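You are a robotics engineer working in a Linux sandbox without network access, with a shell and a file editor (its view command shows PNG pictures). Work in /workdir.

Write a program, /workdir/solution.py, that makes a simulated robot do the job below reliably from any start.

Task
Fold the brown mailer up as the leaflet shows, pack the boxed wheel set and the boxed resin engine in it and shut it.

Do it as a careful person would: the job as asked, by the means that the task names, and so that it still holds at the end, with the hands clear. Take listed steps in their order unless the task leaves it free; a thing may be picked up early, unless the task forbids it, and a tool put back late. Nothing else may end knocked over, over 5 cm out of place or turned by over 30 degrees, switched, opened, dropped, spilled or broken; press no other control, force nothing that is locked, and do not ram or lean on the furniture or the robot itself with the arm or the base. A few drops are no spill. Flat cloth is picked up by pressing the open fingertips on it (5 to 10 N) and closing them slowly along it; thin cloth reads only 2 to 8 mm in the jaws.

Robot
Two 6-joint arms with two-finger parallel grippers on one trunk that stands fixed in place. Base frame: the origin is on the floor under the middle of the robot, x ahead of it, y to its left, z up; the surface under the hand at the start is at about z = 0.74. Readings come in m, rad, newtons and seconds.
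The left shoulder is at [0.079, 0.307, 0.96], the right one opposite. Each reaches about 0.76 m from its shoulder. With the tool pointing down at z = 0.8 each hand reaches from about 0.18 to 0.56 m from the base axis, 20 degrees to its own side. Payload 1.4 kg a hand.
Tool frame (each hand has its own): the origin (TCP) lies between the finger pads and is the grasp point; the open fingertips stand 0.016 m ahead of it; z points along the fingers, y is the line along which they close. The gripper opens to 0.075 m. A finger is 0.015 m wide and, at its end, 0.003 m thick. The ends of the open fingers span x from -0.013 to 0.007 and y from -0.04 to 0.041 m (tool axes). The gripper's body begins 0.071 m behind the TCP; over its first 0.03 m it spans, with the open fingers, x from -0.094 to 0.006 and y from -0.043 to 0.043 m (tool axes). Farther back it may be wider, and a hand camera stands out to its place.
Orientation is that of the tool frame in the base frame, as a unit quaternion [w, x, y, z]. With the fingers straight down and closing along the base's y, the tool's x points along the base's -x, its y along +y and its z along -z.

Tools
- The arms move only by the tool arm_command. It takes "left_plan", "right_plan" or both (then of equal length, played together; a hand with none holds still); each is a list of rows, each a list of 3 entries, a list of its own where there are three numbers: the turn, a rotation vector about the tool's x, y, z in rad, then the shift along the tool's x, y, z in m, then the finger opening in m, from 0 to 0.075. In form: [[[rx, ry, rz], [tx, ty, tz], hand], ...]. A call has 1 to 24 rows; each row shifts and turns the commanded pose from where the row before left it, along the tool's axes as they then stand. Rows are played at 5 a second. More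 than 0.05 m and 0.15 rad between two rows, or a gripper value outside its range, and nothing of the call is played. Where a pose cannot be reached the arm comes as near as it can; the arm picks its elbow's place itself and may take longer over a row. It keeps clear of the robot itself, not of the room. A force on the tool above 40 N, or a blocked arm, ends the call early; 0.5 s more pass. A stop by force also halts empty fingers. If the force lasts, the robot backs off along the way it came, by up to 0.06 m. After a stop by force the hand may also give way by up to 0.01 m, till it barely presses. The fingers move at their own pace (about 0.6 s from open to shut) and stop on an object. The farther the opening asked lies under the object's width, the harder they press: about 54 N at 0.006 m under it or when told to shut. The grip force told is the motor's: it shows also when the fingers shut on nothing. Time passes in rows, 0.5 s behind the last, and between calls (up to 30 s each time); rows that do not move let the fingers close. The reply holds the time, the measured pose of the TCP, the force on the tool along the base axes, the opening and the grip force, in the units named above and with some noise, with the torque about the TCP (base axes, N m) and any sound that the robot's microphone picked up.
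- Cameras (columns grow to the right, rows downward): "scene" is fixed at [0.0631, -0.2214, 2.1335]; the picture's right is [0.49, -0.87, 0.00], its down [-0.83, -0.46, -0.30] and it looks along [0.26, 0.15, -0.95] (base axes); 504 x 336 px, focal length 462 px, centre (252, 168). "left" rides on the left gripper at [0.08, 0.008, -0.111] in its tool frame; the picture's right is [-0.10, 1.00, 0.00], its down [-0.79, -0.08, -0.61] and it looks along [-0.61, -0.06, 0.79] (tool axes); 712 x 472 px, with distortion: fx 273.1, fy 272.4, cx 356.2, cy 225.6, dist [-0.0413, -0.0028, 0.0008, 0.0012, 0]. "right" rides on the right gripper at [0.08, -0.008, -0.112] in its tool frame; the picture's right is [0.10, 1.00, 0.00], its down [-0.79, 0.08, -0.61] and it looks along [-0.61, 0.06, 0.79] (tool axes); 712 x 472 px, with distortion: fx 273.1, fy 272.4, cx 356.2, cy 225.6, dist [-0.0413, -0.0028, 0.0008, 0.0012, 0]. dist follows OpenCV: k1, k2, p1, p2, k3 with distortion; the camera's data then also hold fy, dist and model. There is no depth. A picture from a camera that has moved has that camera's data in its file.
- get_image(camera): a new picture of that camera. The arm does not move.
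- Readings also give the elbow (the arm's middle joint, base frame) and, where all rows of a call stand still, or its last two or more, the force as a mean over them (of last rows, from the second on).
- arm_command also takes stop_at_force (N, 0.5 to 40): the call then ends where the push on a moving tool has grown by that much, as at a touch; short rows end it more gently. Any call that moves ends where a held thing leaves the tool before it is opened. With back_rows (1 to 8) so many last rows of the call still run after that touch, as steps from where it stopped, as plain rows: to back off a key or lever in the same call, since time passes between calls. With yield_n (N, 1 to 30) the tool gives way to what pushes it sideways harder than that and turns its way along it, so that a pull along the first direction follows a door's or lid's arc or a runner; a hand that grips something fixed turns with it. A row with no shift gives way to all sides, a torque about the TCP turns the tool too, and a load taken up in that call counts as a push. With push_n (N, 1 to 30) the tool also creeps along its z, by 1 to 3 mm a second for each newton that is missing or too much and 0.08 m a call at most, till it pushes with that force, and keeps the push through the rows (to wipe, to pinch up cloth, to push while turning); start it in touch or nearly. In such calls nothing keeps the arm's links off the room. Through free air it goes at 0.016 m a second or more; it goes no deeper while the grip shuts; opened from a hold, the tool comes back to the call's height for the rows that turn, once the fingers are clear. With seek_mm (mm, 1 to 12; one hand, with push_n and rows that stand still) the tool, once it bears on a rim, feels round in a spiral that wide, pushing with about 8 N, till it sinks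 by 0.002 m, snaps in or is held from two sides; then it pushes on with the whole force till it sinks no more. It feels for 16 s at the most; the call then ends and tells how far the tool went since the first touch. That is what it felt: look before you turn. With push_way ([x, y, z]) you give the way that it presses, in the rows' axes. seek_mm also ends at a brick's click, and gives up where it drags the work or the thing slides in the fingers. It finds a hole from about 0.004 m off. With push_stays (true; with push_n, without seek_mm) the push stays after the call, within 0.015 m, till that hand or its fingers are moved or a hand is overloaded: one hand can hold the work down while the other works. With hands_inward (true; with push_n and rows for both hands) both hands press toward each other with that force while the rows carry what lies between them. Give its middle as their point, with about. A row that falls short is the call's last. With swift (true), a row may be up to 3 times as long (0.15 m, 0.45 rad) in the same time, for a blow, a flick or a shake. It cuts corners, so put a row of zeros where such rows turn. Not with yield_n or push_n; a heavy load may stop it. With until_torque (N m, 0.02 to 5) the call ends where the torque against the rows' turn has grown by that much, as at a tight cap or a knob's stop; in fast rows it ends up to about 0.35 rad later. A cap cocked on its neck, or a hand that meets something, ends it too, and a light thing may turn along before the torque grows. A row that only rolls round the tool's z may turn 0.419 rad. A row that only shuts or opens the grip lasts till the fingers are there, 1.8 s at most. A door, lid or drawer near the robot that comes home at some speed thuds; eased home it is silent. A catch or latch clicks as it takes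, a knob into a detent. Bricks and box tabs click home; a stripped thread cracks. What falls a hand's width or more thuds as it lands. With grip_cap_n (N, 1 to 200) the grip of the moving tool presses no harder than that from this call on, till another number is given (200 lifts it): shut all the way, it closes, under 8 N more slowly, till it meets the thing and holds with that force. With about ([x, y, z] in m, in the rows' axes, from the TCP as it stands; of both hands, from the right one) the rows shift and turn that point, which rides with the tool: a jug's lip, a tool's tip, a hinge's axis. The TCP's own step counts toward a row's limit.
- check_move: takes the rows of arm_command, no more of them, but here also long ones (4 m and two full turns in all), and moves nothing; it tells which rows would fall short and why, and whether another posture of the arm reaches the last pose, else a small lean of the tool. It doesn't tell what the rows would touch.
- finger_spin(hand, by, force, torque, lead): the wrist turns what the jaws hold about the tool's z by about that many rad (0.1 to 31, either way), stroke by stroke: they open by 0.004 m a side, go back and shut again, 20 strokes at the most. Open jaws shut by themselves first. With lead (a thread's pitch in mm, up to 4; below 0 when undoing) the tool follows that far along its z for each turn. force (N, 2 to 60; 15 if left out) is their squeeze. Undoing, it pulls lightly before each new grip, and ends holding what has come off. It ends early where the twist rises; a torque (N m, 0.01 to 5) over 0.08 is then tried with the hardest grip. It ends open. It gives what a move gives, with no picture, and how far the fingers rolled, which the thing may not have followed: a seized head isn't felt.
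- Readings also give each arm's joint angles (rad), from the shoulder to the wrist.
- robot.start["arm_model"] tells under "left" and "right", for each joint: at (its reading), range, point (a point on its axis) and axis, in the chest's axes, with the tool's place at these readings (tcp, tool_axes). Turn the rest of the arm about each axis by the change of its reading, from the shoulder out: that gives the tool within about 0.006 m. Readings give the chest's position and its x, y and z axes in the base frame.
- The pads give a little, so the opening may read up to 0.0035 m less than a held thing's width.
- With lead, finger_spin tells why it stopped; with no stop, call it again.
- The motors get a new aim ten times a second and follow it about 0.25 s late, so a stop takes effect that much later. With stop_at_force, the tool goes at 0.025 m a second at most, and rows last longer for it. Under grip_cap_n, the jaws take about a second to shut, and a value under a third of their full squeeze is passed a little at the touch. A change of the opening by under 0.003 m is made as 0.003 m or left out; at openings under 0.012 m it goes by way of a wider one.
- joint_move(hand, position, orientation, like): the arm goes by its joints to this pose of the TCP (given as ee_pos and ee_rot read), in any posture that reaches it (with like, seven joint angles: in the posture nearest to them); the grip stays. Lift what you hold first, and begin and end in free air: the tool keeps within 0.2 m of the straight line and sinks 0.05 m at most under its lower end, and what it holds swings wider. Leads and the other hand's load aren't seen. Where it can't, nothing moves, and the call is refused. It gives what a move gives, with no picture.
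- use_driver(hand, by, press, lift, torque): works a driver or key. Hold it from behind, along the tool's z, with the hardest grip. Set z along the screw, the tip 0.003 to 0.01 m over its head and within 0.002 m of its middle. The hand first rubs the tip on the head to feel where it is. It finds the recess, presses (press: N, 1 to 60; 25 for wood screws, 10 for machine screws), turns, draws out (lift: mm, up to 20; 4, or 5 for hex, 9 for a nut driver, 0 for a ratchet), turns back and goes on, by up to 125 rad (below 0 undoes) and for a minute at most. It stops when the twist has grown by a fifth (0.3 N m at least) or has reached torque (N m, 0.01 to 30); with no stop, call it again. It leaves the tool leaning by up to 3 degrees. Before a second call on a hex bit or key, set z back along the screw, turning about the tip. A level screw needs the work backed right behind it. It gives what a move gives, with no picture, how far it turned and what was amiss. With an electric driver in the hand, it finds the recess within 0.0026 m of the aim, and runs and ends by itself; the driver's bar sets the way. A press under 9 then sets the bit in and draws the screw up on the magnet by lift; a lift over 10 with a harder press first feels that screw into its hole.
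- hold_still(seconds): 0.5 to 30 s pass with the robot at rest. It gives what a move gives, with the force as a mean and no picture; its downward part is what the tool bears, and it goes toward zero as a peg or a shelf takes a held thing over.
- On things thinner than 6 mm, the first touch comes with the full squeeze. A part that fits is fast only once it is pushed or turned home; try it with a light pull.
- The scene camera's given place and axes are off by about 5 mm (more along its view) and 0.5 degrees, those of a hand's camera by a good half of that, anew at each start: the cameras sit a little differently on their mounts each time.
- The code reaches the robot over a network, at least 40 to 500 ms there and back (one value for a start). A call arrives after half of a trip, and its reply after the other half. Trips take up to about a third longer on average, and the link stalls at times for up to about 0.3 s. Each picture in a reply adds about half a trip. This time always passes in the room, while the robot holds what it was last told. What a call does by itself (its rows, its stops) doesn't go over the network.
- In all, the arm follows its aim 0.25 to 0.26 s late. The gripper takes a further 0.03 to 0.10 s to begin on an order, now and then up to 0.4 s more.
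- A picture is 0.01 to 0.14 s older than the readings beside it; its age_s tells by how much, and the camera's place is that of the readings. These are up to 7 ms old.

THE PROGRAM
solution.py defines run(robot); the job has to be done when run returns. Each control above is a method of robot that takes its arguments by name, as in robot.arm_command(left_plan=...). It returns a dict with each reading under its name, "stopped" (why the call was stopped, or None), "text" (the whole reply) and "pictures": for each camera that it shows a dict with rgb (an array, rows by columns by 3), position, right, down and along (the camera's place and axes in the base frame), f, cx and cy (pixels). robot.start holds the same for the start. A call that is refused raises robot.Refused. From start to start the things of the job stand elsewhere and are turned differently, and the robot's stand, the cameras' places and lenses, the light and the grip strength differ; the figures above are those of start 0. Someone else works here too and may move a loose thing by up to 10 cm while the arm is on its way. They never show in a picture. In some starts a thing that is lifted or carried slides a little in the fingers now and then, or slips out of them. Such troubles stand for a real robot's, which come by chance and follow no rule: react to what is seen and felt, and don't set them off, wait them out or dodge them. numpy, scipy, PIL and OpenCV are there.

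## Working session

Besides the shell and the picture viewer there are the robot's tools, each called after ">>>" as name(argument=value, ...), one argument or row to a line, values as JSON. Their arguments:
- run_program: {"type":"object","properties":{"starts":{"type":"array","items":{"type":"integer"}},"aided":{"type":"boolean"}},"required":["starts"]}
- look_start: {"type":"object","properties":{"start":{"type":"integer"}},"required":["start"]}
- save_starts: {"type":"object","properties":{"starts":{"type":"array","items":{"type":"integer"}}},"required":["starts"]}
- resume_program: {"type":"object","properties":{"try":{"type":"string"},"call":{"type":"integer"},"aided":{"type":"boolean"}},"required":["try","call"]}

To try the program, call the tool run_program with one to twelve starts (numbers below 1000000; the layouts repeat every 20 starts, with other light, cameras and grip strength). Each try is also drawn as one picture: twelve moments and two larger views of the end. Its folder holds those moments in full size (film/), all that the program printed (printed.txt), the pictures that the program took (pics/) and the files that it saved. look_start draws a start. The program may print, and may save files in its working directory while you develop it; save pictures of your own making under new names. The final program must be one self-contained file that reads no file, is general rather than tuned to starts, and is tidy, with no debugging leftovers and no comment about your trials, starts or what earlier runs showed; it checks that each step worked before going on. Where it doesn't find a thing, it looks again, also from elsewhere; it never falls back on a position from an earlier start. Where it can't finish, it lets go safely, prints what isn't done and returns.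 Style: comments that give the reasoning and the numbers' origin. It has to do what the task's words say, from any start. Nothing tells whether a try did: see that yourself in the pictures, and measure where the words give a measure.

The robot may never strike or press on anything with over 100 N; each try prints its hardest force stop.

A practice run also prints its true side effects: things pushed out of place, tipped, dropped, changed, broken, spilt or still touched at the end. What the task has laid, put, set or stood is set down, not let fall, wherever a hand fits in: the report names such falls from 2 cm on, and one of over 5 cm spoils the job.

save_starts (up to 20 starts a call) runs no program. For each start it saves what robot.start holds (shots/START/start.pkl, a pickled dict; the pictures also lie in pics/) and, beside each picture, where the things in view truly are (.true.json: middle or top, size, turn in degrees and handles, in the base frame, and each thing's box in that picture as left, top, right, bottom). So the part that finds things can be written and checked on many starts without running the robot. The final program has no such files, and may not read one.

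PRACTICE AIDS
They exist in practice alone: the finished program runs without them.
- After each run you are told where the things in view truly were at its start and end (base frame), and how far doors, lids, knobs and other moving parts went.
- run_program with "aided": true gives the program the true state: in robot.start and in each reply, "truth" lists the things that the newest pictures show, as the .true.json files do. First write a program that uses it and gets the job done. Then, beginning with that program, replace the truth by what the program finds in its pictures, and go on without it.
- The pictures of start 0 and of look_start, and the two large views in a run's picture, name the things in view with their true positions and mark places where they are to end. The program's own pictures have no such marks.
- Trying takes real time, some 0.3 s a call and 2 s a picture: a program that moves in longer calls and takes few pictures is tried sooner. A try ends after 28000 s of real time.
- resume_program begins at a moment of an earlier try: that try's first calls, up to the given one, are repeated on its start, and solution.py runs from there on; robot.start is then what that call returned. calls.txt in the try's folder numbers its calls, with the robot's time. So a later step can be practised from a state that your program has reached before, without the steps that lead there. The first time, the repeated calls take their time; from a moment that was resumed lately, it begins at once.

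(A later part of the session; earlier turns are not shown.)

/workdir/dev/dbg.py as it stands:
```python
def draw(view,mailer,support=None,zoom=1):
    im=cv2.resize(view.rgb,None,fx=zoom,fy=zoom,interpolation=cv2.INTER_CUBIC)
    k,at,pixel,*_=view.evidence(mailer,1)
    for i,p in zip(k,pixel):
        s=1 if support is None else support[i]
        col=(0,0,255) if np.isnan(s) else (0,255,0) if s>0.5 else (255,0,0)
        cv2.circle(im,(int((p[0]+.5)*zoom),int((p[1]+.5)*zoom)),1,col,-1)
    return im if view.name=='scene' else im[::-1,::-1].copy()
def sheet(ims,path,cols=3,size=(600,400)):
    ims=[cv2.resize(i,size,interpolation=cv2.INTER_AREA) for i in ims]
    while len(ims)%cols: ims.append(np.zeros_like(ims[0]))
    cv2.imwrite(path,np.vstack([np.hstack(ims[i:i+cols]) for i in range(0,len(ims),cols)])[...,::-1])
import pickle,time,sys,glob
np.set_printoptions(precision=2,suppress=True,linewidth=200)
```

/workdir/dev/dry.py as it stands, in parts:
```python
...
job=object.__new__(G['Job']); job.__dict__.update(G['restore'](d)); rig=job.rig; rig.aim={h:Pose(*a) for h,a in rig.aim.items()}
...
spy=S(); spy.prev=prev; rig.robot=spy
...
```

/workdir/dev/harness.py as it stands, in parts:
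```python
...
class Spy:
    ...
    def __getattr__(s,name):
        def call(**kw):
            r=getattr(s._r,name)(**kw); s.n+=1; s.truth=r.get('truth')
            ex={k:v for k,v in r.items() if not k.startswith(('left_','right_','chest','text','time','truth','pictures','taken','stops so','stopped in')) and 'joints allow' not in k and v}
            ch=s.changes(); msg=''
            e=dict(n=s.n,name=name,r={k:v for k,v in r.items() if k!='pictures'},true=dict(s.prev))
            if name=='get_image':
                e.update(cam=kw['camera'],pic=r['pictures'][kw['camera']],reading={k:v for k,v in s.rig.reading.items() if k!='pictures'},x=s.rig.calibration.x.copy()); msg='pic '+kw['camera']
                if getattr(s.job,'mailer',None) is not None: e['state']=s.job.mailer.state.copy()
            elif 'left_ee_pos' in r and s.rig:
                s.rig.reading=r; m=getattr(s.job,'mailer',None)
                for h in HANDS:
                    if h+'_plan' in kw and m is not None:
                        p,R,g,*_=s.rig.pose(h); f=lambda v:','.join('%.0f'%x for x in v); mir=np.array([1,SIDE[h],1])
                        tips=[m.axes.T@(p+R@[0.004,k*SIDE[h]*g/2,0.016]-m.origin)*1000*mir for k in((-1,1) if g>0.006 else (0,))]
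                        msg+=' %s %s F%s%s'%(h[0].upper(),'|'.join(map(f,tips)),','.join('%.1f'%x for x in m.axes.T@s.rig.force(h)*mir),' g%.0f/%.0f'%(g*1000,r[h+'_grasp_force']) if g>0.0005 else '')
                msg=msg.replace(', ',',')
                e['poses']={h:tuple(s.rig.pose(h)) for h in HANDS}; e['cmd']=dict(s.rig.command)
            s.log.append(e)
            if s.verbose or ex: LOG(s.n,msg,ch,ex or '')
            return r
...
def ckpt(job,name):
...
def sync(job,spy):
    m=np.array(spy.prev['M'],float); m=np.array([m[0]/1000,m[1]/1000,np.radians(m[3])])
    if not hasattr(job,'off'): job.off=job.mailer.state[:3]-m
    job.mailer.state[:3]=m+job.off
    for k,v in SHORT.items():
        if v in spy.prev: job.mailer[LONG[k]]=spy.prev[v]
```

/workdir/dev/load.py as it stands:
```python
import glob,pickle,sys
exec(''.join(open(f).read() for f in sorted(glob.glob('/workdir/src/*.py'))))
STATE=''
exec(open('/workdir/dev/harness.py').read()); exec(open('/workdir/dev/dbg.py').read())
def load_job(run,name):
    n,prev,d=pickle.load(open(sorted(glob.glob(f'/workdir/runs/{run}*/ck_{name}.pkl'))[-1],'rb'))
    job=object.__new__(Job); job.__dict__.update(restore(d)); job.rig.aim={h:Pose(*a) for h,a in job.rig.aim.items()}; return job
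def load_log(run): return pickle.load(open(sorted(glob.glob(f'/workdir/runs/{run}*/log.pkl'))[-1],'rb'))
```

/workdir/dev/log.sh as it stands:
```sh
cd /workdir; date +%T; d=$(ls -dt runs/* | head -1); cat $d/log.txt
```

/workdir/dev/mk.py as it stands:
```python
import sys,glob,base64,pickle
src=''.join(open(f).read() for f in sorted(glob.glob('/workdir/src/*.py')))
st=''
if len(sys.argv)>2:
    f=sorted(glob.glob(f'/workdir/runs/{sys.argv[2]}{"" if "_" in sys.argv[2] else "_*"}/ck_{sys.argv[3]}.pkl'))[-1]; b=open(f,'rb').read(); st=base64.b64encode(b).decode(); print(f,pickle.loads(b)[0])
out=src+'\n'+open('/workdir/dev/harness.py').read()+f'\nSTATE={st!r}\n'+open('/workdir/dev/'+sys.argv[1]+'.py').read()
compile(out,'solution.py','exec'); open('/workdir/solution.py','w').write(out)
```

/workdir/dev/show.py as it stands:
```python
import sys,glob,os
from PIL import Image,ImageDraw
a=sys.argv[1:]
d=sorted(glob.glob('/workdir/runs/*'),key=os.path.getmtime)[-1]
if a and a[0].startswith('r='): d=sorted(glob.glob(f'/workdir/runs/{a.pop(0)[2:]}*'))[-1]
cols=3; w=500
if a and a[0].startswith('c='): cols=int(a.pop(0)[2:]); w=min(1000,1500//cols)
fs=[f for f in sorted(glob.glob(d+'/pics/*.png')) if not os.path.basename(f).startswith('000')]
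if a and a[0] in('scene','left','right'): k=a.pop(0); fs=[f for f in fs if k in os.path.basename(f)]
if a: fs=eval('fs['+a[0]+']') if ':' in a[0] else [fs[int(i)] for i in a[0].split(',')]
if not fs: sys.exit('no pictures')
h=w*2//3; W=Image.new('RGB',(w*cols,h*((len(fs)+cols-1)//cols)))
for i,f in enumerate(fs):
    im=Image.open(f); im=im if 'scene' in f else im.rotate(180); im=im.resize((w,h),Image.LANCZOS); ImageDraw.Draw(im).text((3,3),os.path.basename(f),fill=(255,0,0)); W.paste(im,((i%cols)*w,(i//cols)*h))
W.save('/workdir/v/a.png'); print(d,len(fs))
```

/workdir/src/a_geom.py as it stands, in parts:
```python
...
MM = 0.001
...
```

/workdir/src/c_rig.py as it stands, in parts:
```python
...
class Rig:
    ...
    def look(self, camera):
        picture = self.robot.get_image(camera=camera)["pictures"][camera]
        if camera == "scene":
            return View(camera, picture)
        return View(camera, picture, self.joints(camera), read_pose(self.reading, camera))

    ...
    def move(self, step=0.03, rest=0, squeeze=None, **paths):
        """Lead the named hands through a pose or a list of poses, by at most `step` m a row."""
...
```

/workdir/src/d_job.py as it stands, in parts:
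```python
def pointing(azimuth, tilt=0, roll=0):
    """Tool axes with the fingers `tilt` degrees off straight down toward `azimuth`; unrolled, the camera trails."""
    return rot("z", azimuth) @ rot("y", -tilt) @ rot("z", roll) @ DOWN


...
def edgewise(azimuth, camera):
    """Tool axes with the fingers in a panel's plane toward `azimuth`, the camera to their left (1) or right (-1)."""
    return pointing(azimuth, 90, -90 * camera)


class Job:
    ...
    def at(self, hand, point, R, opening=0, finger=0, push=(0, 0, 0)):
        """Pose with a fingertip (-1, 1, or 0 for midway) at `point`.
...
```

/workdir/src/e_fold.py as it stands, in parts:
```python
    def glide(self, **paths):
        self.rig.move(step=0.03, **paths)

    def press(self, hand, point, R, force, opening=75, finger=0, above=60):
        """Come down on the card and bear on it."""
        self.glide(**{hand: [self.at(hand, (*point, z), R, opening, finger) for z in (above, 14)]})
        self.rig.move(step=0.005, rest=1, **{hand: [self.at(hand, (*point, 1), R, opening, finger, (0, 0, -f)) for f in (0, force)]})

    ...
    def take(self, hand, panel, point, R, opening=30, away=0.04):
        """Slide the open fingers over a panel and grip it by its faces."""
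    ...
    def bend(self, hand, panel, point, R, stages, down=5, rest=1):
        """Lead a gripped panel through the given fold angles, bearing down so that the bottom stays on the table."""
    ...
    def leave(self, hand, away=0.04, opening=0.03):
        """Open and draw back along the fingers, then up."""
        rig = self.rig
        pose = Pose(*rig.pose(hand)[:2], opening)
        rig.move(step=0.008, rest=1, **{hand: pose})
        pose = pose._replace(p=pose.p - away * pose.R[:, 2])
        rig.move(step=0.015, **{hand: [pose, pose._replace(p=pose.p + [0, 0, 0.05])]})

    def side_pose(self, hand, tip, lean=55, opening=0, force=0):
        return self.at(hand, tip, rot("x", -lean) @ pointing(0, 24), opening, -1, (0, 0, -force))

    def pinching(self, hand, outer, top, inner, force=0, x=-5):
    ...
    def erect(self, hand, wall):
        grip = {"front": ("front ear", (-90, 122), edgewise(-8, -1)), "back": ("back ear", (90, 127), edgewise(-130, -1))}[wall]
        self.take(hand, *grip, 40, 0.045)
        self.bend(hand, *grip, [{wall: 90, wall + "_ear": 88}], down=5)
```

View /workdir/v/a.png

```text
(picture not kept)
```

```bash
cd /workdir && cat > dev/x1.py <<'E'
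def experiment(job,spy):
    rig=job.rig; at=job.at; h,o='right','left'
    sync(job,spy)
    job.press(o,(-10,10),pointing(-90,40),15,60,above=130)
    job.glide(**{h:[job.side_pose(h,(-5,245,z)) for z in(70,15)]})
    rig.move(step=0.006,**{h:[job.side_pose(h,(-5,y,z)) for y,z in((238,3),(211,3),(200,13))]})
    spy.verbose=True
    for a in((15,5,30),(29,7,38),(50,8,42),(70,9,48),(86,9,62),(90,10,86),(90,15,110),(90,30,125)):
        rig.move(step=0.008,**{h:job.pinching(h,*a)})
    def P(x,z,w,tilt,f=0):
        p=at(h,(x,90-max(w-10,0)/2,z),pointing(0,tilt),w,0,(0,0,-f))
        return p._replace(contact=np.array([0.006,0,-0.071])) if f else p
    rig.move(step=0.008,**{h:[P(0,25,20,24),P(38,22,20,50),P(38,22,13,50)]})
    rig.look(o); ckpt(job,'pre')
    for z,f in((13,1),(10,4),(10,8),(10,14)):
        rig.move(step=0.004,rest=3,**{h:P(38,z,13,50,f)})
    rig.look(o)
    rig.move(step=0.004,rest=5,**{h:P(38,10,8,50,14)})
    rig.look(o)
    rig.move(step=0.006,**{h:P(38,20,25,50)})
    rig.move(step=0.015,**{h:P(20,90,25,40)})
    rig.look(o)
E
python3 dev/mk.py x1 039 hook && python3 dev/dry.py | grep -v "^near" | cut -c1-110 | head -20
```

```text
/workdir/runs/039_start16/ck_hook.pkl 102
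dry ok, 43 s
```

>>> resume_program(
  try="039_start16",
  call=102,
  aided=true,
)

```text
start 16: the program ran to its end; ended at 240 s after 14 calls; force stops 1, the hardest at 40 N; side effects: swap mailer is still touched; swap mailer right inner is still touched; picture: runs/053_start16/film.png
truly, at the start (base frame, m): brown mailer middle [0.39, -0.045, 0.741], turned -90.0 degrees; boxed wheel set middle [0.571, 0.189, 0.749], turned -130.0 degrees; brown mailer inside top [0.394, -0.045, 0.743], turned -90.0 degrees; boxed resin engine middle [0.573, -0.282, 0.749], turned -49.0 degrees; brown mailer right inner wall middle [0.39, -0.239, 0.741], turned to 0.0 degrees (shut 90.0, open 0.0); brown mailer right wall top middle [0.39, -0.205, 0.741], turned to 0.0 degrees (shut 90.0, open 0.0); brown mailer right front ear middle [0.303, -0.16, 0.741], turned to -0.0 degrees (shut 90.0, open 0.0); brown mailer left inner wall middle [0.389, 0.149, 0.741], turned to 0.0 degrees (shut 90.0, open 0.0); folded blue t-shirt middle [0.56, 0.653, 0.771], turned -89.0 degrees; brown mailer right outer wall middle [0.39, -0.17, 0.741], turned to -0.0 degrees (shut 90.0, open 0.0); folded blue t-shirt middle [0.563, 0.657, 0.75], turned -91.0 degrees; brown mailer left wall top middle [0.389, 0.115, 0.741], turned to 0.0 degrees (shut 90.0, open 0.0)
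truly, at the end (base frame, m): brown mailer middle [0.371, -0.04, 0.741], turned -86.0 degrees; boxed wheel set middle [0.571, 0.189, 0.749], turned -130.0 degrees; brown mailer inside top [0.375, -0.04, 0.743], turned -86.0 degrees; boxed resin engine middle [0.573, -0.282, 0.749], turned -49.0 degrees; brown mailer right inner wall middle [0.374, -0.08, 0.819], turned to -44.1 degrees (shut 90.0, open 0.0); brown mailer right wall top middle [0.374, -0.084, 0.786], turned to -1.6 degrees (shut 90.0, open 0.0); brown mailer right outer wall middle [0.376, -0.109, 0.763], turned to 138.2 degrees (shut 90.0, open 0.0); brown mailer front wall middle [0.284, -0.046, 0.742], turned to 0.0 degrees (shut 90.0, open 0.0); brown mailer back wall middle [0.459, -0.034, 0.746], turned to 8.3 degrees (shut 90.0, open 0.0); brown mailer left outer wall middle [0.363, 0.085, 0.742], turned to 0.1 degrees (shut 90.0, open 0.0); brown mailer right back ear middle [0.466, -0.149, 0.746], turned to 0.1 degrees (shut 90.0, open 0.0); brown mailer left front ear middle [0.277, 0.069, 0.742], turned to 0.1 degrees (shut 90.0, open 0.0); brown mailer left back ear middle [0.447, 0.068, 0.767], turned to 60.0 degrees (shut 90.0, open 0.0); brown mailer left wall top middle [0.36, 0.119, 0.742], turned to -0.5 degrees (shut 90.0, open 0.0); brown mailer right front ear middle [0.293, -0.161, 0.742], turned to 0.2 degrees (shut 90.0, open 0.0); brown mailer lid middle [0.544, -0.028, 0.758], turned to -0.5 degrees (shut 90.0, open 0.0)
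truly, parts that move: brown mailer right inner wall turns from 90 (shut) to 0 (open) degrees: 0 at the start, -44.1 to 63.5 on the way, -44.1 at the end; brown mailer right wall top turns from 90 (shut) to 0 (open) degrees: 0 at the start, -8.4 to 9.1 on the way, -1.6 at the end; brown mailer right front ear turns from 90 (shut) to 0 (open) degrees: -0 at the start, -0 to 0.2 on the way, 0.2 at the end; brown mailer left inner wall turns from 90 (shut) to 0 (open) degrees: 0 at the start, 0 to 57.3 on the way, 21 at the end; brown mailer right outer wall turns from 90 (shut) to 0 (open) degrees: -0 at the start, -0 to 138.2 on the way, 138.2 at the end; brown mailer left wall top turns from 90 (shut) to 0 (open) degrees: 0 at the start, -3.2 to 0.3 on the way, -0.5 at the end; brown mailer left front ear turns from 90 (shut) to 0 (open) degrees: -0 at the start, -0 to 0.1 on the way, 0.1 at the end; brown mailer left outer wall turns from 90 (shut) to 0 (open) degrees: -0 at the start, -0.3 to 0.3 on the way, 0.1 at the end
EXC
```

```bash
cd /workdir && sh dev/log.sh; python3 dev/show.py c=2 left
```

```text
16:02:47
107  R -7,193,49 F1.4,-1.9,-0.7 ri=39 rt=4 ro=10 
108  R -6,173,73 F1.1,-2.2,-0.4 ri=50 rt=8 ro=19 
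109  R -4,138,98|-4,167,58 F1.1,-3.4,-0.8 g50/0 ri=55 rt=9 ro=16 
110  R -1,98,108|-0,127,67 F0.7,-4.2,-1.5 g50/1 ri=35 rt=4 ro=60 
111  R -1,53,115|2,87,62 F0.3,-0.8,-6.1 g63/7 ri=12 rt=-7 ro=98 
112  R 0,28,102|4,70,66 F2.7,-0.8,-8.1 g55/4 ri=8 rt=-4 ro=113 
113  R 1,12,88|5,49,67 F4.2,2.6,-10.2 g43/6 ri=-2 rt=-6 ro=129 
114  R 10,45,53|11,68,47 F1.7,1.6,-6.1 g24/0 M=(367,-43,0,2,0) rt=-7 ri=-32 ro=126 B=17 {'stopped': 'stopped in row 3 (right hand): the held thing left the tool; the commanded pose is now the measured one'}
115  L -40,14,-1|20,15,-1 F-0.6,-0.7,-14.9 g60/0 R 10,52,49|11,76,44 F1.2,0.3,-5.7 g25/2 rt=-8 ri=-38 ro=127 
116  R 48,28,66|49,41,64 F24.7,-2.1,-23.5 g13/1 M=(371,-40,0,4,0) ri=-44 rt=-2 ro=138 B=8 {'stopped': 'stopped in row 9 (left hand): the force on the tool passed its limit at 40 N (the readings are from after the stop); the commanded pose is now the measured one'}
[('experiment', 'rig.move(step=0.008,**{h:[P(0,25,20,24),P(38,22,20,50),P(38,'), ('move', 'self.play({h: rows + rows[-1:] * rest for h, rows in poses.i'), ('play', 'raise Trouble(f"a move ended early: {stop}")')] Trouble('a move ended early: stopped in row 9 (left hand): the force on the tool passed its limit at 40 N (the readings are from after the stop); the commanded pose is now the measured one')
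CKPT end 116no pictures
```

```bash
cd /workdir && cat > dev/x1.py <<'E'
def experiment(job,spy):
    rig=job.rig; at=job.at; h,o='left','right'
    spy.verbose=True
    A=rig.aim[h]
    def P(w,f,dz=0): return A._replace(p=A.p+[0,0,dz*MM],opening=w*MM,push=np.array([0,0,-f]))
    rig.move(step=0.006,rest=5,squeeze=6,**{h:P(0,2,6)})
    sync(job,spy)
    job.leave(o,0.005,0.04); sync(job,spy)
    R=pointing(-90,25)
    job.glide(**{o:[at(o,(-10,100,120),pointing(-30,20),0),at(o,(-80,30,100),R),at(o,(-80,20,52),R)]})
    rig.move(step=0.004,rest=2,**{o:at(o,(-58,20,52),R,push=(3,0,0))})
    rig.move(step=0.004,rest=2,**{o:at(o,(-58,20,52),R,push=(6,0,0))})
    rig.move(step=0.004,rest=2,**{o:at(o,(-58,20,52),R,push=(2,0,0))})
    ckpt(job,'both')
    rig.move(step=0.004,rest=3,**{h:P(0,10)})
    rig.move(step=0.004,rest=5,**{h:P(0,18)})
    rig.look(o)
    rig.move(step=0.004,rest=5,squeeze=200,**{h:P(0,18)})
    rig.move(step=0.006,**{h:P(25,0,8)})
    rig.look(o)
E
python3 dev/mk.py x1 051 palm && python3 dev/dry.py | grep -v "^near l" | cut -c1-110 | head -20
```

```text
/workdir/runs/051_start16/ck_palm.pkl 247
body 13 gap 69 rig.move(step=0.006,rest=5,squeeze=6,**{h:P(0,2,6)
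body 36 gap -14 job.glide(**{o:[at(o,(-10,100,120),pointing(-30,20
body 74 gap -23 rig.move(step=0.004,rest=2,**{o:at(o,(-58,20,52),R
body 99 gap -29 rig.move(step=0.004,rest=2,**{o:at(o,(-58,20,52),R
body 94 gap -26 rig.move(step=0.004,rest=2,**{o:at(o,(-58,20,52),R
body 25 gap -25 rig.move(step=0.004,rest=3,**{h:P(0,10)})
body 9 gap -20 rig.move(step=0.004,rest=5,**{h:P(0,18)})
body 9 gap -10 rig.move(step=0.004,rest=5,squeeze=200,**{h:P(0,18
body 17 gap -25 rig.move(step=0.006,**{h:P(25,0,8)})
dry ok, 24 s
```

```bash
cd /workdir && sed -i 's/R=pointing(-90,25)/R=pointing(-90,38)/; s/,20,52)/,42,52)/g; s/(-80,30,100)/(-80,50,100)/' dev/x1.py; python3 dev/mk.py x1 051 palm && python3 dev/dry.py | grep -v "^near l" | cut -c1-110 | head -20
```

```text
/workdir/runs/051_start16/ck_palm.pkl 247
body 13 gap 69 rig.move(step=0.006,rest=5,squeeze=6,**{h:P(0,2,6)
body 9 gap 28 rig.move(step=0.004,rest=5,**{h:P(0,18)})
body 9 gap 37 rig.move(step=0.004,rest=5,squeeze=200,**{h:P(0,18
body 17 gap 22 rig.move(step=0.006,**{h:P(25,0,8)})
dry ok, 24 s
```

>>> resume_program(
  try="051_start16",
  call=247,
  aided=true,
)

```text
start 16: the program ran to its end; ended at 569 s after 13 calls; force stops 0; side effects: swap mailer front is still touched; swap mailer left side is still touched; swap mailer left inner is still touched; picture: runs/054_start16/film.png
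truly, at the start (base frame, m): brown mailer middle [0.39, -0.045, 0.741], turned -90.0 degrees; boxed wheel set middle [0.571, 0.189, 0.749], turned -130.0 degrees; brown mailer inside top [0.394, -0.045, 0.743], turned -90.0 degrees; boxed resin engine middle [0.573, -0.282, 0.749], turned -49.0 degrees; brown mailer right inner wall middle [0.39, -0.239, 0.741], turned to 0.0 degrees (shut 90.0, open 0.0); brown mailer right wall top middle [0.39, -0.205, 0.741], turned to 0.0 degrees (shut 90.0, open 0.0); brown mailer right front ear middle [0.303, -0.16, 0.741], turned to -0.0 degrees (shut 90.0, open 0.0); brown mailer left inner wall middle [0.389, 0.149, 0.741], turned to 0.0 degrees (shut 90.0, open 0.0); folded blue t-shirt middle [0.56, 0.653, 0.771], turned -89.0 degrees; brown mailer right outer wall middle [0.39, -0.17, 0.741], turned to -0.0 degrees (shut 90.0, open 0.0); folded blue t-shirt middle [0.563, 0.657, 0.75], turned -91.0 degrees; brown mailer left wall top middle [0.389, 0.115, 0.741], turned to 0.0 degrees (shut 90.0, open 0.0)
truly, at the end (base frame, m): brown mailer middle [0.378, -0.053, 0.742], turned -85.0 degrees; boxed wheel set middle [0.571, 0.189, 0.749], turned -130.0 degrees; brown mailer inside top [0.382, -0.053, 0.744], turned -85.0 degrees; boxed resin engine middle [0.573, -0.282, 0.749], turned -49.0 degrees; brown mailer left inner wall middle [0.371, 0.026, 0.78], turned to 114.2 degrees (shut 90.0, open 0.0); brown mailer left outer wall middle [0.369, 0.04, 0.774], turned to 89.5 degrees (shut 90.0, open 0.0); brown mailer left front ear middle [0.334, 0.033, 0.776], turned to 89.4 degrees (shut 90.0, open 0.0); brown mailer left wall top middle [0.37, 0.037, 0.808], turned to 49.1 degrees (shut 90.0, open 0.0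); brown mailer left back ear middle [0.405, 0.039, 0.776], turned to 89.4 degrees (shut 90.0, open 0.0); brown mailer front wall middle [0.318, -0.059, 0.773], turned to 82.7 degrees (shut 90.0, open 0.0); brown mailer right front ear middle [0.348, -0.16, 0.774], turned to 58.6 degrees (shut 90.0, open 0.0); brown mailer back wall middle [0.438, -0.048, 0.774], turned to 82.6 degrees (shut 90.0, open 0.0); brown mailer left lid wing middle [0.445, 0.057, 0.859], turned to -11.5 degrees (shut 90.0, open 0.0); brown mailer right outer wall middle [0.389, -0.178, 0.742], turned to 0.6 degrees (shut 90.0, open 0.0); brown mailer right back ear middle [0.425, -0.15, 0.774], turned to 64.6 degrees (shut 90.0, open 0.0); brown mailer lid middle [0.45, -0.048, 0.859], turned to -1.0 degrees (shut 90.0, open 0.0)
truly, parts that move: brown mailer right inner wall turns from 90 (shut) to 0 (open) degrees: 0 at the start, 0 to 13.8 on the way, 13.8 at the end; brown mailer right wall top turns from 90 (shut) to 0 (open) degrees: 0 at the start, -1.4 to 0 on the way, -1.4 at the end; brown mailer right front ear turns from 90 (shut) to 0 (open) degrees: -0 at the start, -0 to 64.6 on the way, 58.6 at the end; brown mailer left inner wall turns from 90 (shut) to 0 (open) degrees: 0 at the start, 0 to 118.8 on the way, 114.2 at the end; brown mailer right outer wall turns from 90 (shut) to 0 (open) degrees: -0 at the start, -0 to 0.6 on the way, 0.6 at the end; brown mailer left wall top turns from 90 (shut) to 0 (open) degrees: 0 at the start, 0 to 61.9 on the way, 49.1 at the end; brown mailer left outer wall turns from 90 (shut) to 0 (open) degrees: 90.4 at the start, 89.5 to 90.4 on the way, 89.5 at the end; brown mailer left front ear turns from 90 (shut) to 0 (open) degrees: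 90 at the start, 89.4 to 90 on the way, 89.4 at the end
```

```bash
cd /workdir && sh dev/log.sh; python3 dev/show.py c=2 right
```

```text
16:22:39
248  L 26,87,14|26,97,14 F1.3,-1.0,-5.2 g10/10 M=(355,-64,1,-3,1) lt=61 
249  R 9,80,31|13,120,31 F2.4,-0.5,-3.0 g40/0 M=(358,-63,1,-2,1) rfe=59 
250  R 11,78,88|15,118,88 F-0.4,0.1,-0.2 g40/0 M=(358,-62,1,-2,1) 
251  R -82,45,51 F0.0,-0.6,-0.7 M=(359,-62,1,-2,1) li=119 
252  R -48,44,54 F1.6,-0.7,-0.5 M=(374,-58,1,4,1) 
253  R -35,43,56 F2.7,-0.3,1.1 M=(383,-54,3,8,1) 
254  R -43,42,55 F0.1,-0.2,0.1 M=(379,-55,2,6,1) 
CKPT both 254
255  L 15,92,12|14,101,12 F-0.1,-1.8,-12.5 g9/7 M=(379,-56,0,6,0) li=118 lt=62 
256  L 15,93,12|14,102,12 F-0.1,-1.8,-20.2 g9/8 M=(379,-56,1,6,0) 
257 pic right rbe=65 
258  L 15,93,12|14,102,12 F-0.2,-1.7,-20.1 g9/57 M=(379,-56,0,6,0) lt=61 
259  L 16,79,16|14,104,17 F-0.3,-1.2,-0.2 g25/0 M=(378,-53,1,5,0) li=114 lfe=89 lt=49 lbe=89 F=83 B=83 ro=1 
260 pic right  
CKPT end 260
/workdir/runs/054_start16 2
```

```bash
cd /workdir && cat > dev/d1.py <<'E'
exec(open('/workdir/dev/load.py').read())
for r in('043','048','049','050','051','052','054'):
    last=None
    for e in load_log(r):
        T={t['name'][13:]:t for t in e['r'].get('truth') or []}
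        g=lambda n:T[n]['now'] if n in T else None
        row=[g(n) for n in('front wall','back wall','left outer wall','left wall top','left inner wall','left front ear','left back ear')]
        if row!=last and row[4] and row[4]>100 and row[0]: print(r,e['n'],row)
        last=row
E
python3 dev/d1.py
```

```text
043 217 [68.2, 66.9, 95.7, 9.2, 103.3, 105.0, 104.2]
043 218 [67.3, 66.3, 90.3, 6.4, 122.9, 89.9, 89.9]
043 219 [67.2, 66.4, 90.1, 8.9, 121.1, 89.7, 89.7]
043 220 [67.3, 66.4, 90.4, 13.0, 119.4, 90.4, 90.5]
043 221 [67.3, 66.4, 90.3, 13.3, 119.1, 90.4, 90.4]
043 222 [67.2, 66.5, 89.9, 14.8, 118.4, 89.5, 89.5]
043 224 [67.2, 66.6, 87.5, 7.0, 111.2, 88.4, 88.3]
049 227 [82.3, None, 90.4, 8.6, 105.6, 112.5, 90.0]
049 233 [82.5, None, 87.3, 26.2, 112.9, 89.0, 89.3]
050 234 [81.4, None, 90.1, 30.5, 125.5, 89.6, 89.6]
050 235 [81.3, 90.3, 90.4, 36.5, 125.9, 89.9, 90.0]
050 236 [81.5, 90.3, 90.5, 56.8, 122.6, 90.0, 89.9]
050 238 [81.8, 90.9, 90.5, 58.8, 120.7, 90.0, 89.9]
051 238 [81.4, 90.3, 90.4, 49.9, 122.1, 89.9, None]
051 239 [81.5, 90.4, 90.4, 52.3, 121.7, 89.9, None]
051 240 [81.5, 90.4, 90.4, 52.3, 121.6, 89.9, None]
051 241 [81.5, 90.4, 90.4, 53.7, 121.0, 89.9, None]
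051 242 [81.5, 90.4, 90.4, 54.6, 120.6, 90.0, None]
051 243 [81.5, 90.4, 90.4, 56.4, 119.6, 90.0, None]
051 245 [81.5, 90.4, 90.3, 62.5, 114.7, 89.9, None]
051 246 [81.7, 90.6, 90.4, 61.9, 117.8, 90.0, None]
051 248 [81.6, 90.6, 90.2, 50.4, 114.7, 89.8, None]
052 248 [81.8, 91.0, 90.4, 61.2, 118.4, 90.0, None]
052 249 [81.8, 91.0, 90.4, 61.1, 118.5, 90.0, None]
052 250 [81.8, 91.0, 90.4, 61.0, 118.6, 90.0, None]
052 251 [81.8, 91.0, 90.4, 61.0, 118.7, 90.0, None]
052 252 [81.8, 90.8, 90.4, 60.9, 118.7, 90.0, None]
052 254 [84.5, 86.0, 90.4, 61.0, 118.6, 90.0, None]
052 255 [84.5, 85.9, 90.4, 60.9, 118.7, 90.0, None]
052 257 [83.4, 85.8, 90.4, 53.4, 120.8, 90.0, None]
052 258 [83.4, 85.8, 90.4, None, 120.8, 90.0, 90.0]
052 259 [83.4, 85.9, 90.4, None, 119.2, 90.0, 90.0]
052 260 [82.0, 85.9, 90.4, None, 113.3, 90.0, 90.0]
052 262 [82.0, 86.0, 90.4, None, 113.2, 90.0, 90.0]
052 264 [81.9, 85.8, 90.4, None, 120.6, 89.9, 89.9]
054 248 [81.8, 91.2, 90.4, 61.3, 118.3, 90.0, None]
054 249 [81.8, 91.2, 90.4, 61.1, 118.5, 90.0, None]
054 251 [81.8, 91.1, 90.4, 61.1, 118.6, 90.0, None]
054 252 [81.8, 91.1, 90.4, 61.0, 118.6, 90.0, None]
054 253 [81.9, 91.1, 90.4, 61.0, 118.6, 90.0, None]
054 254 [81.9, 91.1, 90.4, 60.9, 118.8, 90.0, None]
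054 255 [81.9, 91.1, 90.4, 61.5, 118.1, 90.0, None]
054 256 [81.9, 91.1, 90.4, 61.7, 117.9, 90.0, None]
054 257 [81.9, 91.1, 90.4, 61.7, 117.9, 90.0, 90.0]
054 258 [81.9, 91.1, 90.4, 61.4, 118.3, 89.9, 89.9]
054 259 [82.7, 82.6, 89.5, 49.1, 114.3, 89.4, 89.4]
054 260 [82.7, 82.6, 89.5, 49.1, 114.2, 89.4, 89.4]
```

```bash
cd /workdir && cat > dev/mk.py <<'E'
# mk.py x1 [RUN CKPT [CALL]]: CALL moves the checkpoint's arm state to that call of the same run
import sys,glob,base64,pickle
import numpy as np
src=''.join(open(f).read() for f in sorted(glob.glob('/workdir/src/*.py')))
st=''
if len(sys.argv)>2:
    d=sorted(glob.glob(f'/workdir/runs/{sys.argv[2]}{"" if "_" in sys.argv[2] else "_*"}'))[-1]; b=open(f'{d}/ck_{sys.argv[3]}.pkl','rb').read()
    if len(sys.argv)>4:
        _,_,J=pickle.loads(b); n=int(sys.argv[4]); L=pickle.load(open(d+'/log.pkl','rb')); e=[e for e in L if e['n']<=n and 'cmd' in e][-1]; R=J['rig'][2]
        R['reading']=e['r']; R['command']=e['cmd']; R['aim']=e.get('aim') or {h:(*e['poses'][h][:2],0 if e['r'][h+'_grasp_force']>3 else e['poses'][h][2]) for h in e['poses']}
        if 'state' in e: J['mailer'][2]['state']=e['state']
        b=pickle.dumps((n,e['true'],J))
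    st=base64.b64encode(b).decode(); print(d,pickle.loads(b)[0])
out=src+'\n'+open('/workdir/dev/harness.py').read()+f'\nSTATE={st!r}\n'+open('/workdir/dev/'+sys.argv[1]+'.py').read()
compile(out,'solution.py','exec'); open('/workdir/solution.py','w').write(out)
E
sed -i "s/e\['cmd'\]=dict(s.rig.command)/e['cmd']=dict(s.rig.command); e['aim']={h:tuple(a) for h,a in s.rig.aim.items()}\n                if m is not None: e['state']=m.state.copy()/" dev/harness.py
cat > dev/x1.py <<'E'
def experiment(job,spy):
    rig=job.rig; at=job.at; h,o='left','right'
    spy.verbose=True; sync(job,spy)
    def P(x,z,w,tilt,f=0):
        p=at(h,(x,90-max(w-10,0)/2,z),pointing(0,tilt),w,0,(0,0,-f))
        return p._replace(contact=np.array([0.006,0,-0.071])) if f else p
    job.glide(**{o:at(o,(-25,75,85),pointing(-90,35),0)})
    A=rig.aim[h]._replace(contact=np.array([0.006,0,-0.071]))
    def Q(w,f,dz=0): return A._replace(p=A.p+[0,0,dz*MM],opening=w*MM,push=np.array([0,0,-f]))
    for f in(5,10,15,20):
        rig.move(step=0.004,rest=4,**{h:Q(12,f,-4)})
    rig.look(o); ckpt(job,'pressed')
    rig.move(step=0.004,rest=5,**{h:Q(0,20,-4)})
    rig.move(step=0.004,rest=5,squeeze=200,**{h:Q(0,18,-4)})
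    rig.move(step=0.006,**{h:Q(25,0,8)})
    rig.look(o)
E
python3 dev/mk.py x1 052 both 256 && python3 dev/dry.py | grep -v "^near l" | cut -c1-110 | head -20
```

```text
/workdir/runs/052_start16 256
body 16 gap 71 rig.move(step=0.004,rest=4,**{h:Q(12,f,-4)})
body 6 gap 81 rig.move(step=0.004,rest=4,**{h:Q(12,f,-4)})
body 6 gap 85 rig.move(step=0.004,rest=5,**{h:Q(0,20,-4)})
body 10 gap 82 rig.move(step=0.004,rest=5,squeeze=200,**{h:Q(0,18
body 17 gap 52 rig.move(step=0.006,**{h:Q(25,0,8)})
dry ok, 18 s
```

>>> resume_program(
  try="052_start16",
  call=256,
  aided=true,
)

```text
start 16: the program ran to its end; ended at 582 s after 10 calls; force stops 0; side effects: swap mailer left side is still touched; swap mailer left inner is still touched; picture: runs/055_start16/film.png
truly, at the start (base frame, m): brown mailer middle [0.39, -0.045, 0.741], turned -90.0 degrees; boxed wheel set middle [0.571, 0.189, 0.749], turned -130.0 degrees; brown mailer inside top [0.394, -0.045, 0.743], turned -90.0 degrees; boxed resin engine middle [0.573, -0.282, 0.749], turned -49.0 degrees; brown mailer right inner wall middle [0.39, -0.239, 0.741], turned to 0.0 degrees (shut 90.0, open 0.0); brown mailer right wall top middle [0.39, -0.205, 0.741], turned to 0.0 degrees (shut 90.0, open 0.0); brown mailer right front ear middle [0.303, -0.16, 0.741], turned to -0.0 degrees (shut 90.0, open 0.0); brown mailer left inner wall middle [0.389, 0.149, 0.741], turned to 0.0 degrees (shut 90.0, open 0.0); folded blue t-shirt middle [0.56, 0.653, 0.771], turned -89.0 degrees; brown mailer right outer wall middle [0.39, -0.17, 0.741], turned to -0.0 degrees (shut 90.0, open 0.0); folded blue t-shirt middle [0.563, 0.657, 0.75], turned -91.0 degrees; brown mailer left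 wall top middle [0.389, 0.115, 0.741], turned to 0.0 degrees (shut 90.0, open 0.0)
truly, at the end (base frame, m): brown mailer middle [0.37, -0.046, 0.747], turned -88.0 degrees; boxed wheel set middle [0.571, 0.189, 0.749], turned -130.0 degrees; brown mailer inside top [0.374, -0.046, 0.749], turned -88.0 degrees; boxed resin engine middle [0.573, -0.282, 0.749], turned -49.0 degrees; brown mailer left outer wall middle [0.367, 0.046, 0.783], turned to 89.5 degrees (shut 90.0, open 0.0); brown mailer left inner wall middle [0.368, 0.032, 0.788], turned to 114.2 degrees (shut 90.0, open 0.0); brown mailer left front ear middle [0.332, 0.042, 0.784], turned to 89.4 degrees (shut 90.0, open 0.0); brown mailer left wall top middle [0.368, 0.043, 0.816], turned to 49.8 degrees (shut 90.0, open 0.0); brown mailer left back ear middle [0.403, 0.044, 0.784], turned to 89.4 degrees (shut 90.0, open 0.0); brown mailer right front ear middle [0.335, -0.149, 0.776], turned to 64.5 degrees (shut 90.0, open 0.0); brown mailer right back ear middle [0.411, -0.147, 0.776], turned to 64.5 degrees (shut 90.0, open 0.0); brown mailer right lid wing middle [0.443, -0.154, 0.861], turned to -1.3 degrees (shut 90.0, open 0.0); brown mailer front wall middle [0.31, -0.049, 0.778], turned to 82.9 degrees (shut 90.0, open 0.0); brown mailer right outer wall middle [0.373, -0.171, 0.743], turned to 0.7 degrees (shut 90.0, open 0.0); brown mailer back wall middle [0.43, -0.046, 0.779], turned to 82.9 degrees (shut 90.0, open 0.0); brown mailer right wall top middle [0.374, -0.206, 0.742], turned to -1.2 degrees (shut 90.0, open 0.0)
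truly, parts that move: brown mailer right inner wall turns from 90 (shut) to 0 (open) degrees: 0 at the start, 0 to 13.9 on the way, 13.9 at the end; brown mailer right wall top turns from 90 (shut) to 0 (open) degrees: 0 at the start, -1.4 to 0 on the way, -1.2 at the end; brown mailer right front ear turns from 90 (shut) to 0 (open) degrees: -0 at the start, -0 to 73.9 on the way, 64.5 at the end; brown mailer left inner wall turns from 90 (shut) to 0 (open) degrees: 0 at the start, 0 to 120.3 on the way, 114.2 at the end; brown mailer right outer wall turns from 90 (shut) to 0 (open) degrees: -0 at the start, -0 to 0.7 on the way, 0.7 at the end; brown mailer left wall top turns from 90 (shut) to 0 (open) degrees: 0 at the start, 0 to 61.9 on the way, 49.8 at the end; brown mailer left outer wall turns from 90 (shut) to 0 (open) degrees: 90.4 at the start, 89.5 to 90.4 on the way, 89.5 at the end; brown mailer left front ear turns from 90 (shut) to 0 (open) degrees: 90 at the start, 89.4 to 90 on the way, 89.4 at the end
```

```bash
cd /workdir && sh dev/log.sh; python3 dev/show.py c=2 right
```

```text
16:26:05
257  R -29,78,84 F-0.1,0.0,0.3 M=(371,-58,1,2,0) li=120 lt=60 rw=-1 L=2 lw=-11 
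258  L 6,83,11|6,95,11 F1.8,-0.2,-6.9 g12/1 M=(370,-55,0,2,0) lt=56 F=83 B=85 
259  L 6,84,10|6,96,10 F0.4,0.0,-10.7 g12/1 li=118 lt=58 
260  L 5,84,8|5,96,9 F0.4,0.1,-15.3 g12/2 M=(370,-55,1,2,0) li=119 
261  L 4,85,8|5,97,8 F0.6,-0.0,-20.4 g12/2  
262 pic right rbe=64 
CKPT pressed 262
263  L 5,87,8|5,97,9 F0.3,-0.1,-20.6 g10/6 M=(371,-55,1,2,0) li=120 lt=60 
264  L 4,87,9|5,96,9 F0.3,0.3,-18.4 g8/57  
265  L 5,78,19|6,103,20 F-0.7,0.3,1.0 g25/1 M=(370,-46,6,2,2) li=114 lfe=89 lt=50 lbe=89 rfe=64 ro=1 B=83 
266 pic right  
CKPT end 266
/workdir/runs/055_start16 2
```

```bash
cd /workdir && cat > dev/x1.py <<'E'
def experiment(job,spy):
    rig=job.rig; at=job.at; h,o='left','right'
    spy.verbose=True; sync(job,spy)
    def P(x,z,w,tilt=50,f=0):
        p=at(h,(x,90-max(w-10,0)/2,z),pointing(0,tilt),w,0,(0,0,-f))
        return p._replace(contact=np.array([0.006,0,-0.071])) if f else p
    rig.move(step=0.006,**{h:P(5,12,22)}); sync(job,spy)
    job.erect(o,'back'); sync(job,spy)
    rig.move(step=0.008,**{h:[P(20,25,24),P(43,17,24)]})
    rig.move(step=0.004,rest=6,squeeze=3,**{h:P(40,17,0)}); sync(job,spy)
    job.leave(o,0.005,0.04); sync(job,spy)
    g=("front ear", (-90, 125), edgewise(18, -1))
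    job.take(o,*g,40,0.045); job.bend(o,*g,[dict(front=90,front_ear=80)],down=12); sync(job,spy)
    ckpt(job,'both')
    for f in(4,10,16):
        rig.move(step=0.004,rest=4,**{h:P(40,8,0,50,f)})
    rig.look(h); ckpt(job,'pressed')
    rig.move(step=0.004,rest=5,**{h:P(40,8,13,50,16)})
    rig.move(step=0.004,rest=5,squeeze=200,**{h:P(40,8,0,50,16)})
    rig.move(step=0.006,**{h:P(40,16,25)})
    rig.look(h)
E
python3 dev/mk.py x1 055 end && python3 dev/dry.py | grep -v "^near l:l[oti]" | cut -c1-130 | head -20
```

```text
/workdir/runs/055_start16 266
near l:F:0(u-1@86) l:lfe:2(palm@83) l:lt:0(u+1@79) rig.move(step=0.006,**{h:P(5,12,22)}); sync(job,sp
near l:lfe:3(u+1@62) l:lbe:3(f+1@46) l:lo:0(u+1@61) rig.move(step=0.008,**{h:[P(20,25,24),P(43,17,24)]
near l:lfe:0(u+1@60) l:lbe:-1(f+1@45) l:lo:-3(u+1@59) rig.move(step=0.004,rest=6,squeeze=3,**{h:P(40,17,
near l:lfe:0(u+1@60) l:lbe:-1(f+1@45) l:lo:-3(u+1@59) r:F:1(u+1@79) d: pose}) < job.leave(o,0.005,0.04); sync(job,spy)
near l:lfe:0(u+1@60) l:lbe:-1(f+1@45) l:lo:-3(u+1@59) ._replace < job.leave(o,0.005,0.04); sync(job,spy)
near l:lfe:1(u+1@51) l:lbe:-1(f+1@45) l:lo:-3(u+1@59) r:L:1(palm@87) r:rw:3(palm@82) job.take(o,*g,40,0.045); job.bend(o,*g,[dict(
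near l:lfe:-1(u+1@53) l:lbe:-1(f+1@46) l:lo:-3(u+1@65) l:lt:-5(palm@91) l:li:-5(palm@91) r:L:1(palm@87) r:rw:3(palm@82) rig.move(s
near l:lfe:1(palm@85) l:lbe:3(f+1@46) l:lo:-2(palm@89) l:lt:-5(palm@91) l:li:-5(palm@91) r:L:1(palm@87) r:rw:3(palm@82) rig.move(s
near l:lfe:-1(u+1@53) l:lbe:-1(f+1@46) l:lo:-3(u+1@65) l:lt:-5(palm@91) l:li:-5(palm@91) r:L:1(palm@87) r:rw:3(palm@82) rig.move(s
near l:lfe:3(u+1@53) l:lbe:3(f+1@46) l:lo:0(u+1@59) l:lt:-0(palm@86) l:li:-0(palm@86) r:L:1(palm@87) r:rw:3(palm@82) rig.move(step
dry ok, 41 s
```

>>> resume_program(
  try="055_start16",
  call=266,
  aided=true,
)

```text
start 16: the program ran to its end; ended at 622 s after 21 calls; force stops 0; side effects: swap mailer right front ear is still touched; swap mailer left inner is still touched; picture: runs/056_start16/film.png
truly, at the start (base frame, m): brown mailer middle [0.39, -0.045, 0.741], turned -90.0 degrees; boxed wheel set middle [0.571, 0.189, 0.749], turned -130.0 degrees; brown mailer inside top [0.394, -0.045, 0.743], turned -90.0 degrees; boxed resin engine middle [0.573, -0.282, 0.749], turned -49.0 degrees; brown mailer right inner wall middle [0.39, -0.239, 0.741], turned to 0.0 degrees (shut 90.0, open 0.0); brown mailer right wall top middle [0.39, -0.205, 0.741], turned to 0.0 degrees (shut 90.0, open 0.0); brown mailer right front ear middle [0.303, -0.16, 0.741], turned to -0.0 degrees (shut 90.0, open 0.0); brown mailer left inner wall middle [0.389, 0.149, 0.741], turned to 0.0 degrees (shut 90.0, open 0.0); folded blue t-shirt middle [0.56, 0.653, 0.771], turned -89.0 degrees; brown mailer right outer wall middle [0.39, -0.17, 0.741], turned to -0.0 degrees (shut 90.0, open 0.0); folded blue t-shirt middle [0.563, 0.657, 0.75], turned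 -91.0 degrees; brown mailer left wall top middle [0.389, 0.115, 0.741], turned to 0.0 degrees (shut 90.0, open 0.0)
truly, at the end (base frame, m): brown mailer middle [0.419, -0.054, 0.742], turned -97.0 degrees; boxed wheel set middle [0.571, 0.189, 0.749], turned -130.0 degrees; brown mailer inside top [0.423, -0.054, 0.743], turned -97.0 degrees; boxed resin engine middle [0.573, -0.282, 0.749], turned -49.0 degrees; brown mailer left inner wall middle [0.429, 0.026, 0.779], turned to 110.5 degrees (shut 90.0, open 0.0); brown mailer left outer wall middle [0.43, 0.039, 0.773], turned to 89.3 degrees (shut 90.0, open 0.0); brown mailer right front ear middle [0.374, -0.141, 0.774], turned to 85.5 degrees (shut 90.0, open 0.0); brown mailer left front ear middle [0.396, 0.04, 0.774], turned to 89.4 degrees (shut 90.0, open 0.0); brown mailer left wall top middle [0.43, 0.037, 0.807], turned to 55.0 degrees (shut 90.0, open 0.0); brown mailer left back ear middle [0.465, 0.031, 0.774], turned to 89.4 degrees (shut 90.0, open 0.0); brown mailer right outer wall middle [0.404, -0.178, 0.742], turned to 0.6 degrees (shut 90.0, open 0.0); brown mailer right back ear middle [0.444, -0.158, 0.774], turned to 64.7 degrees (shut 90.0, open 0.0); brown mailer right wall top middle [0.4, -0.213, 0.742], turned to -1.2 degrees (shut 90.0, open 0.0); brown mailer front wall middle [0.36, -0.047, 0.773], turned to 84.8 degrees (shut 90.0, open 0.0); brown mailer back wall middle [0.479, -0.061, 0.773], turned to 83.3 degrees (shut 90.0, open 0.0); brown mailer right inner wall middle [0.396, -0.246, 0.75], turned to 14.4 degrees (shut 90.0, open 0.0)
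truly, parts that move: brown mailer right inner wall turns from 90 (shut) to 0 (open) degrees: 0 at the start, 0 to 14.4 on the way, 14.4 at the end; brown mailer right wall top turns from 90 (shut) to 0 (open) degrees: 0 at the start, -1.2 to 0 on the way, -1.2 at the end; brown mailer right front ear turns from 90 (shut) to 0 (open) degrees: -0 at the start, -0 to 86.1 on the way, 85.5 at the end; brown mailer left inner wall turns from 90 (shut) to 0 (open) degrees: 0 at the start, 0 to 121.6 on the way, 110.5 at the end; brown mailer right outer wall turns from 90 (shut) to 0 (open) degrees: -0 at the start, -0 to 0.8 on the way, 0.6 at the end; brown mailer left wall top turns from 90 (shut) to 0 (open) degrees: 0 at the start, 0 to 64.8 on the way, 55 at the end; brown mailer left outer wall turns from 90 (shut) to 0 (open) degrees: 90.4 at the start, 89.3 to 90.4 on the way, 89.3 at the end; brown mailer left front ear turns from 90 (shut) to 0 (open) degrees: 90 at the start, 89.4 to 90 on the way, 89.4 at the end
```

```bash
cd /workdir && sh dev/log.sh
```

```text
16:35:02
267  L 6,73,13|6,95,13 F0.1,-0.1,-0.1 g22/1 M=(372,-46,1,2,0) li=116 lfe=90 lbe=90 
268  R -10,107,72|7,143,70 F1.6,-1.0,-2.7 g40/0  
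269  R 17,92,40|34,127,38 F2.0,-0.9,-3.5 g40/0  
270  R 27,107,39 F0.8,-0.3,-1.4 g2/57 M=(373,-46,1,1,0) rbe=63 
271  R 17,93,34 F1.4,0.0,-7.1 g2/57 rbe=87 B=90 
272  L 38,82,12|38,105,13 F1.8,-1.5,-1.3 g23/3 M=(392,-42,0,-9,0) li=122 rbe=78 lt=52 
273  L 35,84,12|35,100,12 F0.9,0.0,0.4 g15/4 M=(389,-44,1,-7,0) li=121 rbe=80 lt=56 
274  R 9,81,31|15,121,31 F1.2,-0.4,-1.8 g40/0 M=(401,-45,1,-2,1) rfe=63 lt=57 rbe=65 
275  R 10,80,89|16,119,89 F1.6,-0.5,-1.9 g40/0 M=(402,-45,1,-1,1) li=120 B=87 
276  R -41,85,80|-59,121,78 F-0.3,-0.0,0.1 g40/0  
277  R -25,92,37|-43,128,35 F-0.5,0.0,1.3 g40/0 M=(402,-45,2,-1,1) 
278  R -32,108,36 F-1.1,0.5,2.1 g2/57 M=(402,-47,2,-1,1) li=121 lt=59 
279  R -27,99,35 F0.3,-0.0,-12.9 g2/57 M=(402,-46,1,0,1) li=120 rfe=80 F=84 
CKPT both 279
280  L 33,80,11|33,90,11 F5.5,-0.9,-10.2 g10/6 M=(417,-52,0,-7,0) li=119 rfe=86 lt=60 F=85 
281  L 32,80,10|33,90,10 F5.4,-1.0,-16.1 g10/6 lt=61 
282  L 32,81,9|33,92,9 F5.6,-1.1,-22.1 g10/7 li=118 
283 pic left  
CKPT pressed 283
284  L 31,80,7|31,93,8 F4.9,-1.6,-21.3 g13/2 li=114 lt=65 B=85 
285  L 31,80,8|32,89,8 F4.7,-0.8,-21.1 g9/57 M=(419,-54,0,-7,0) li=115 rfe=85 lt=64 
286  L 36,64,15|37,90,15 F0.8,0.7,-0.0 g25/0 M=(419,-54,1,-7,0) li=110 lo=89 rfe=86 lfe=89 lt=55 lbe=89 B=83 
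287 pic left  
CKPT end 287
```

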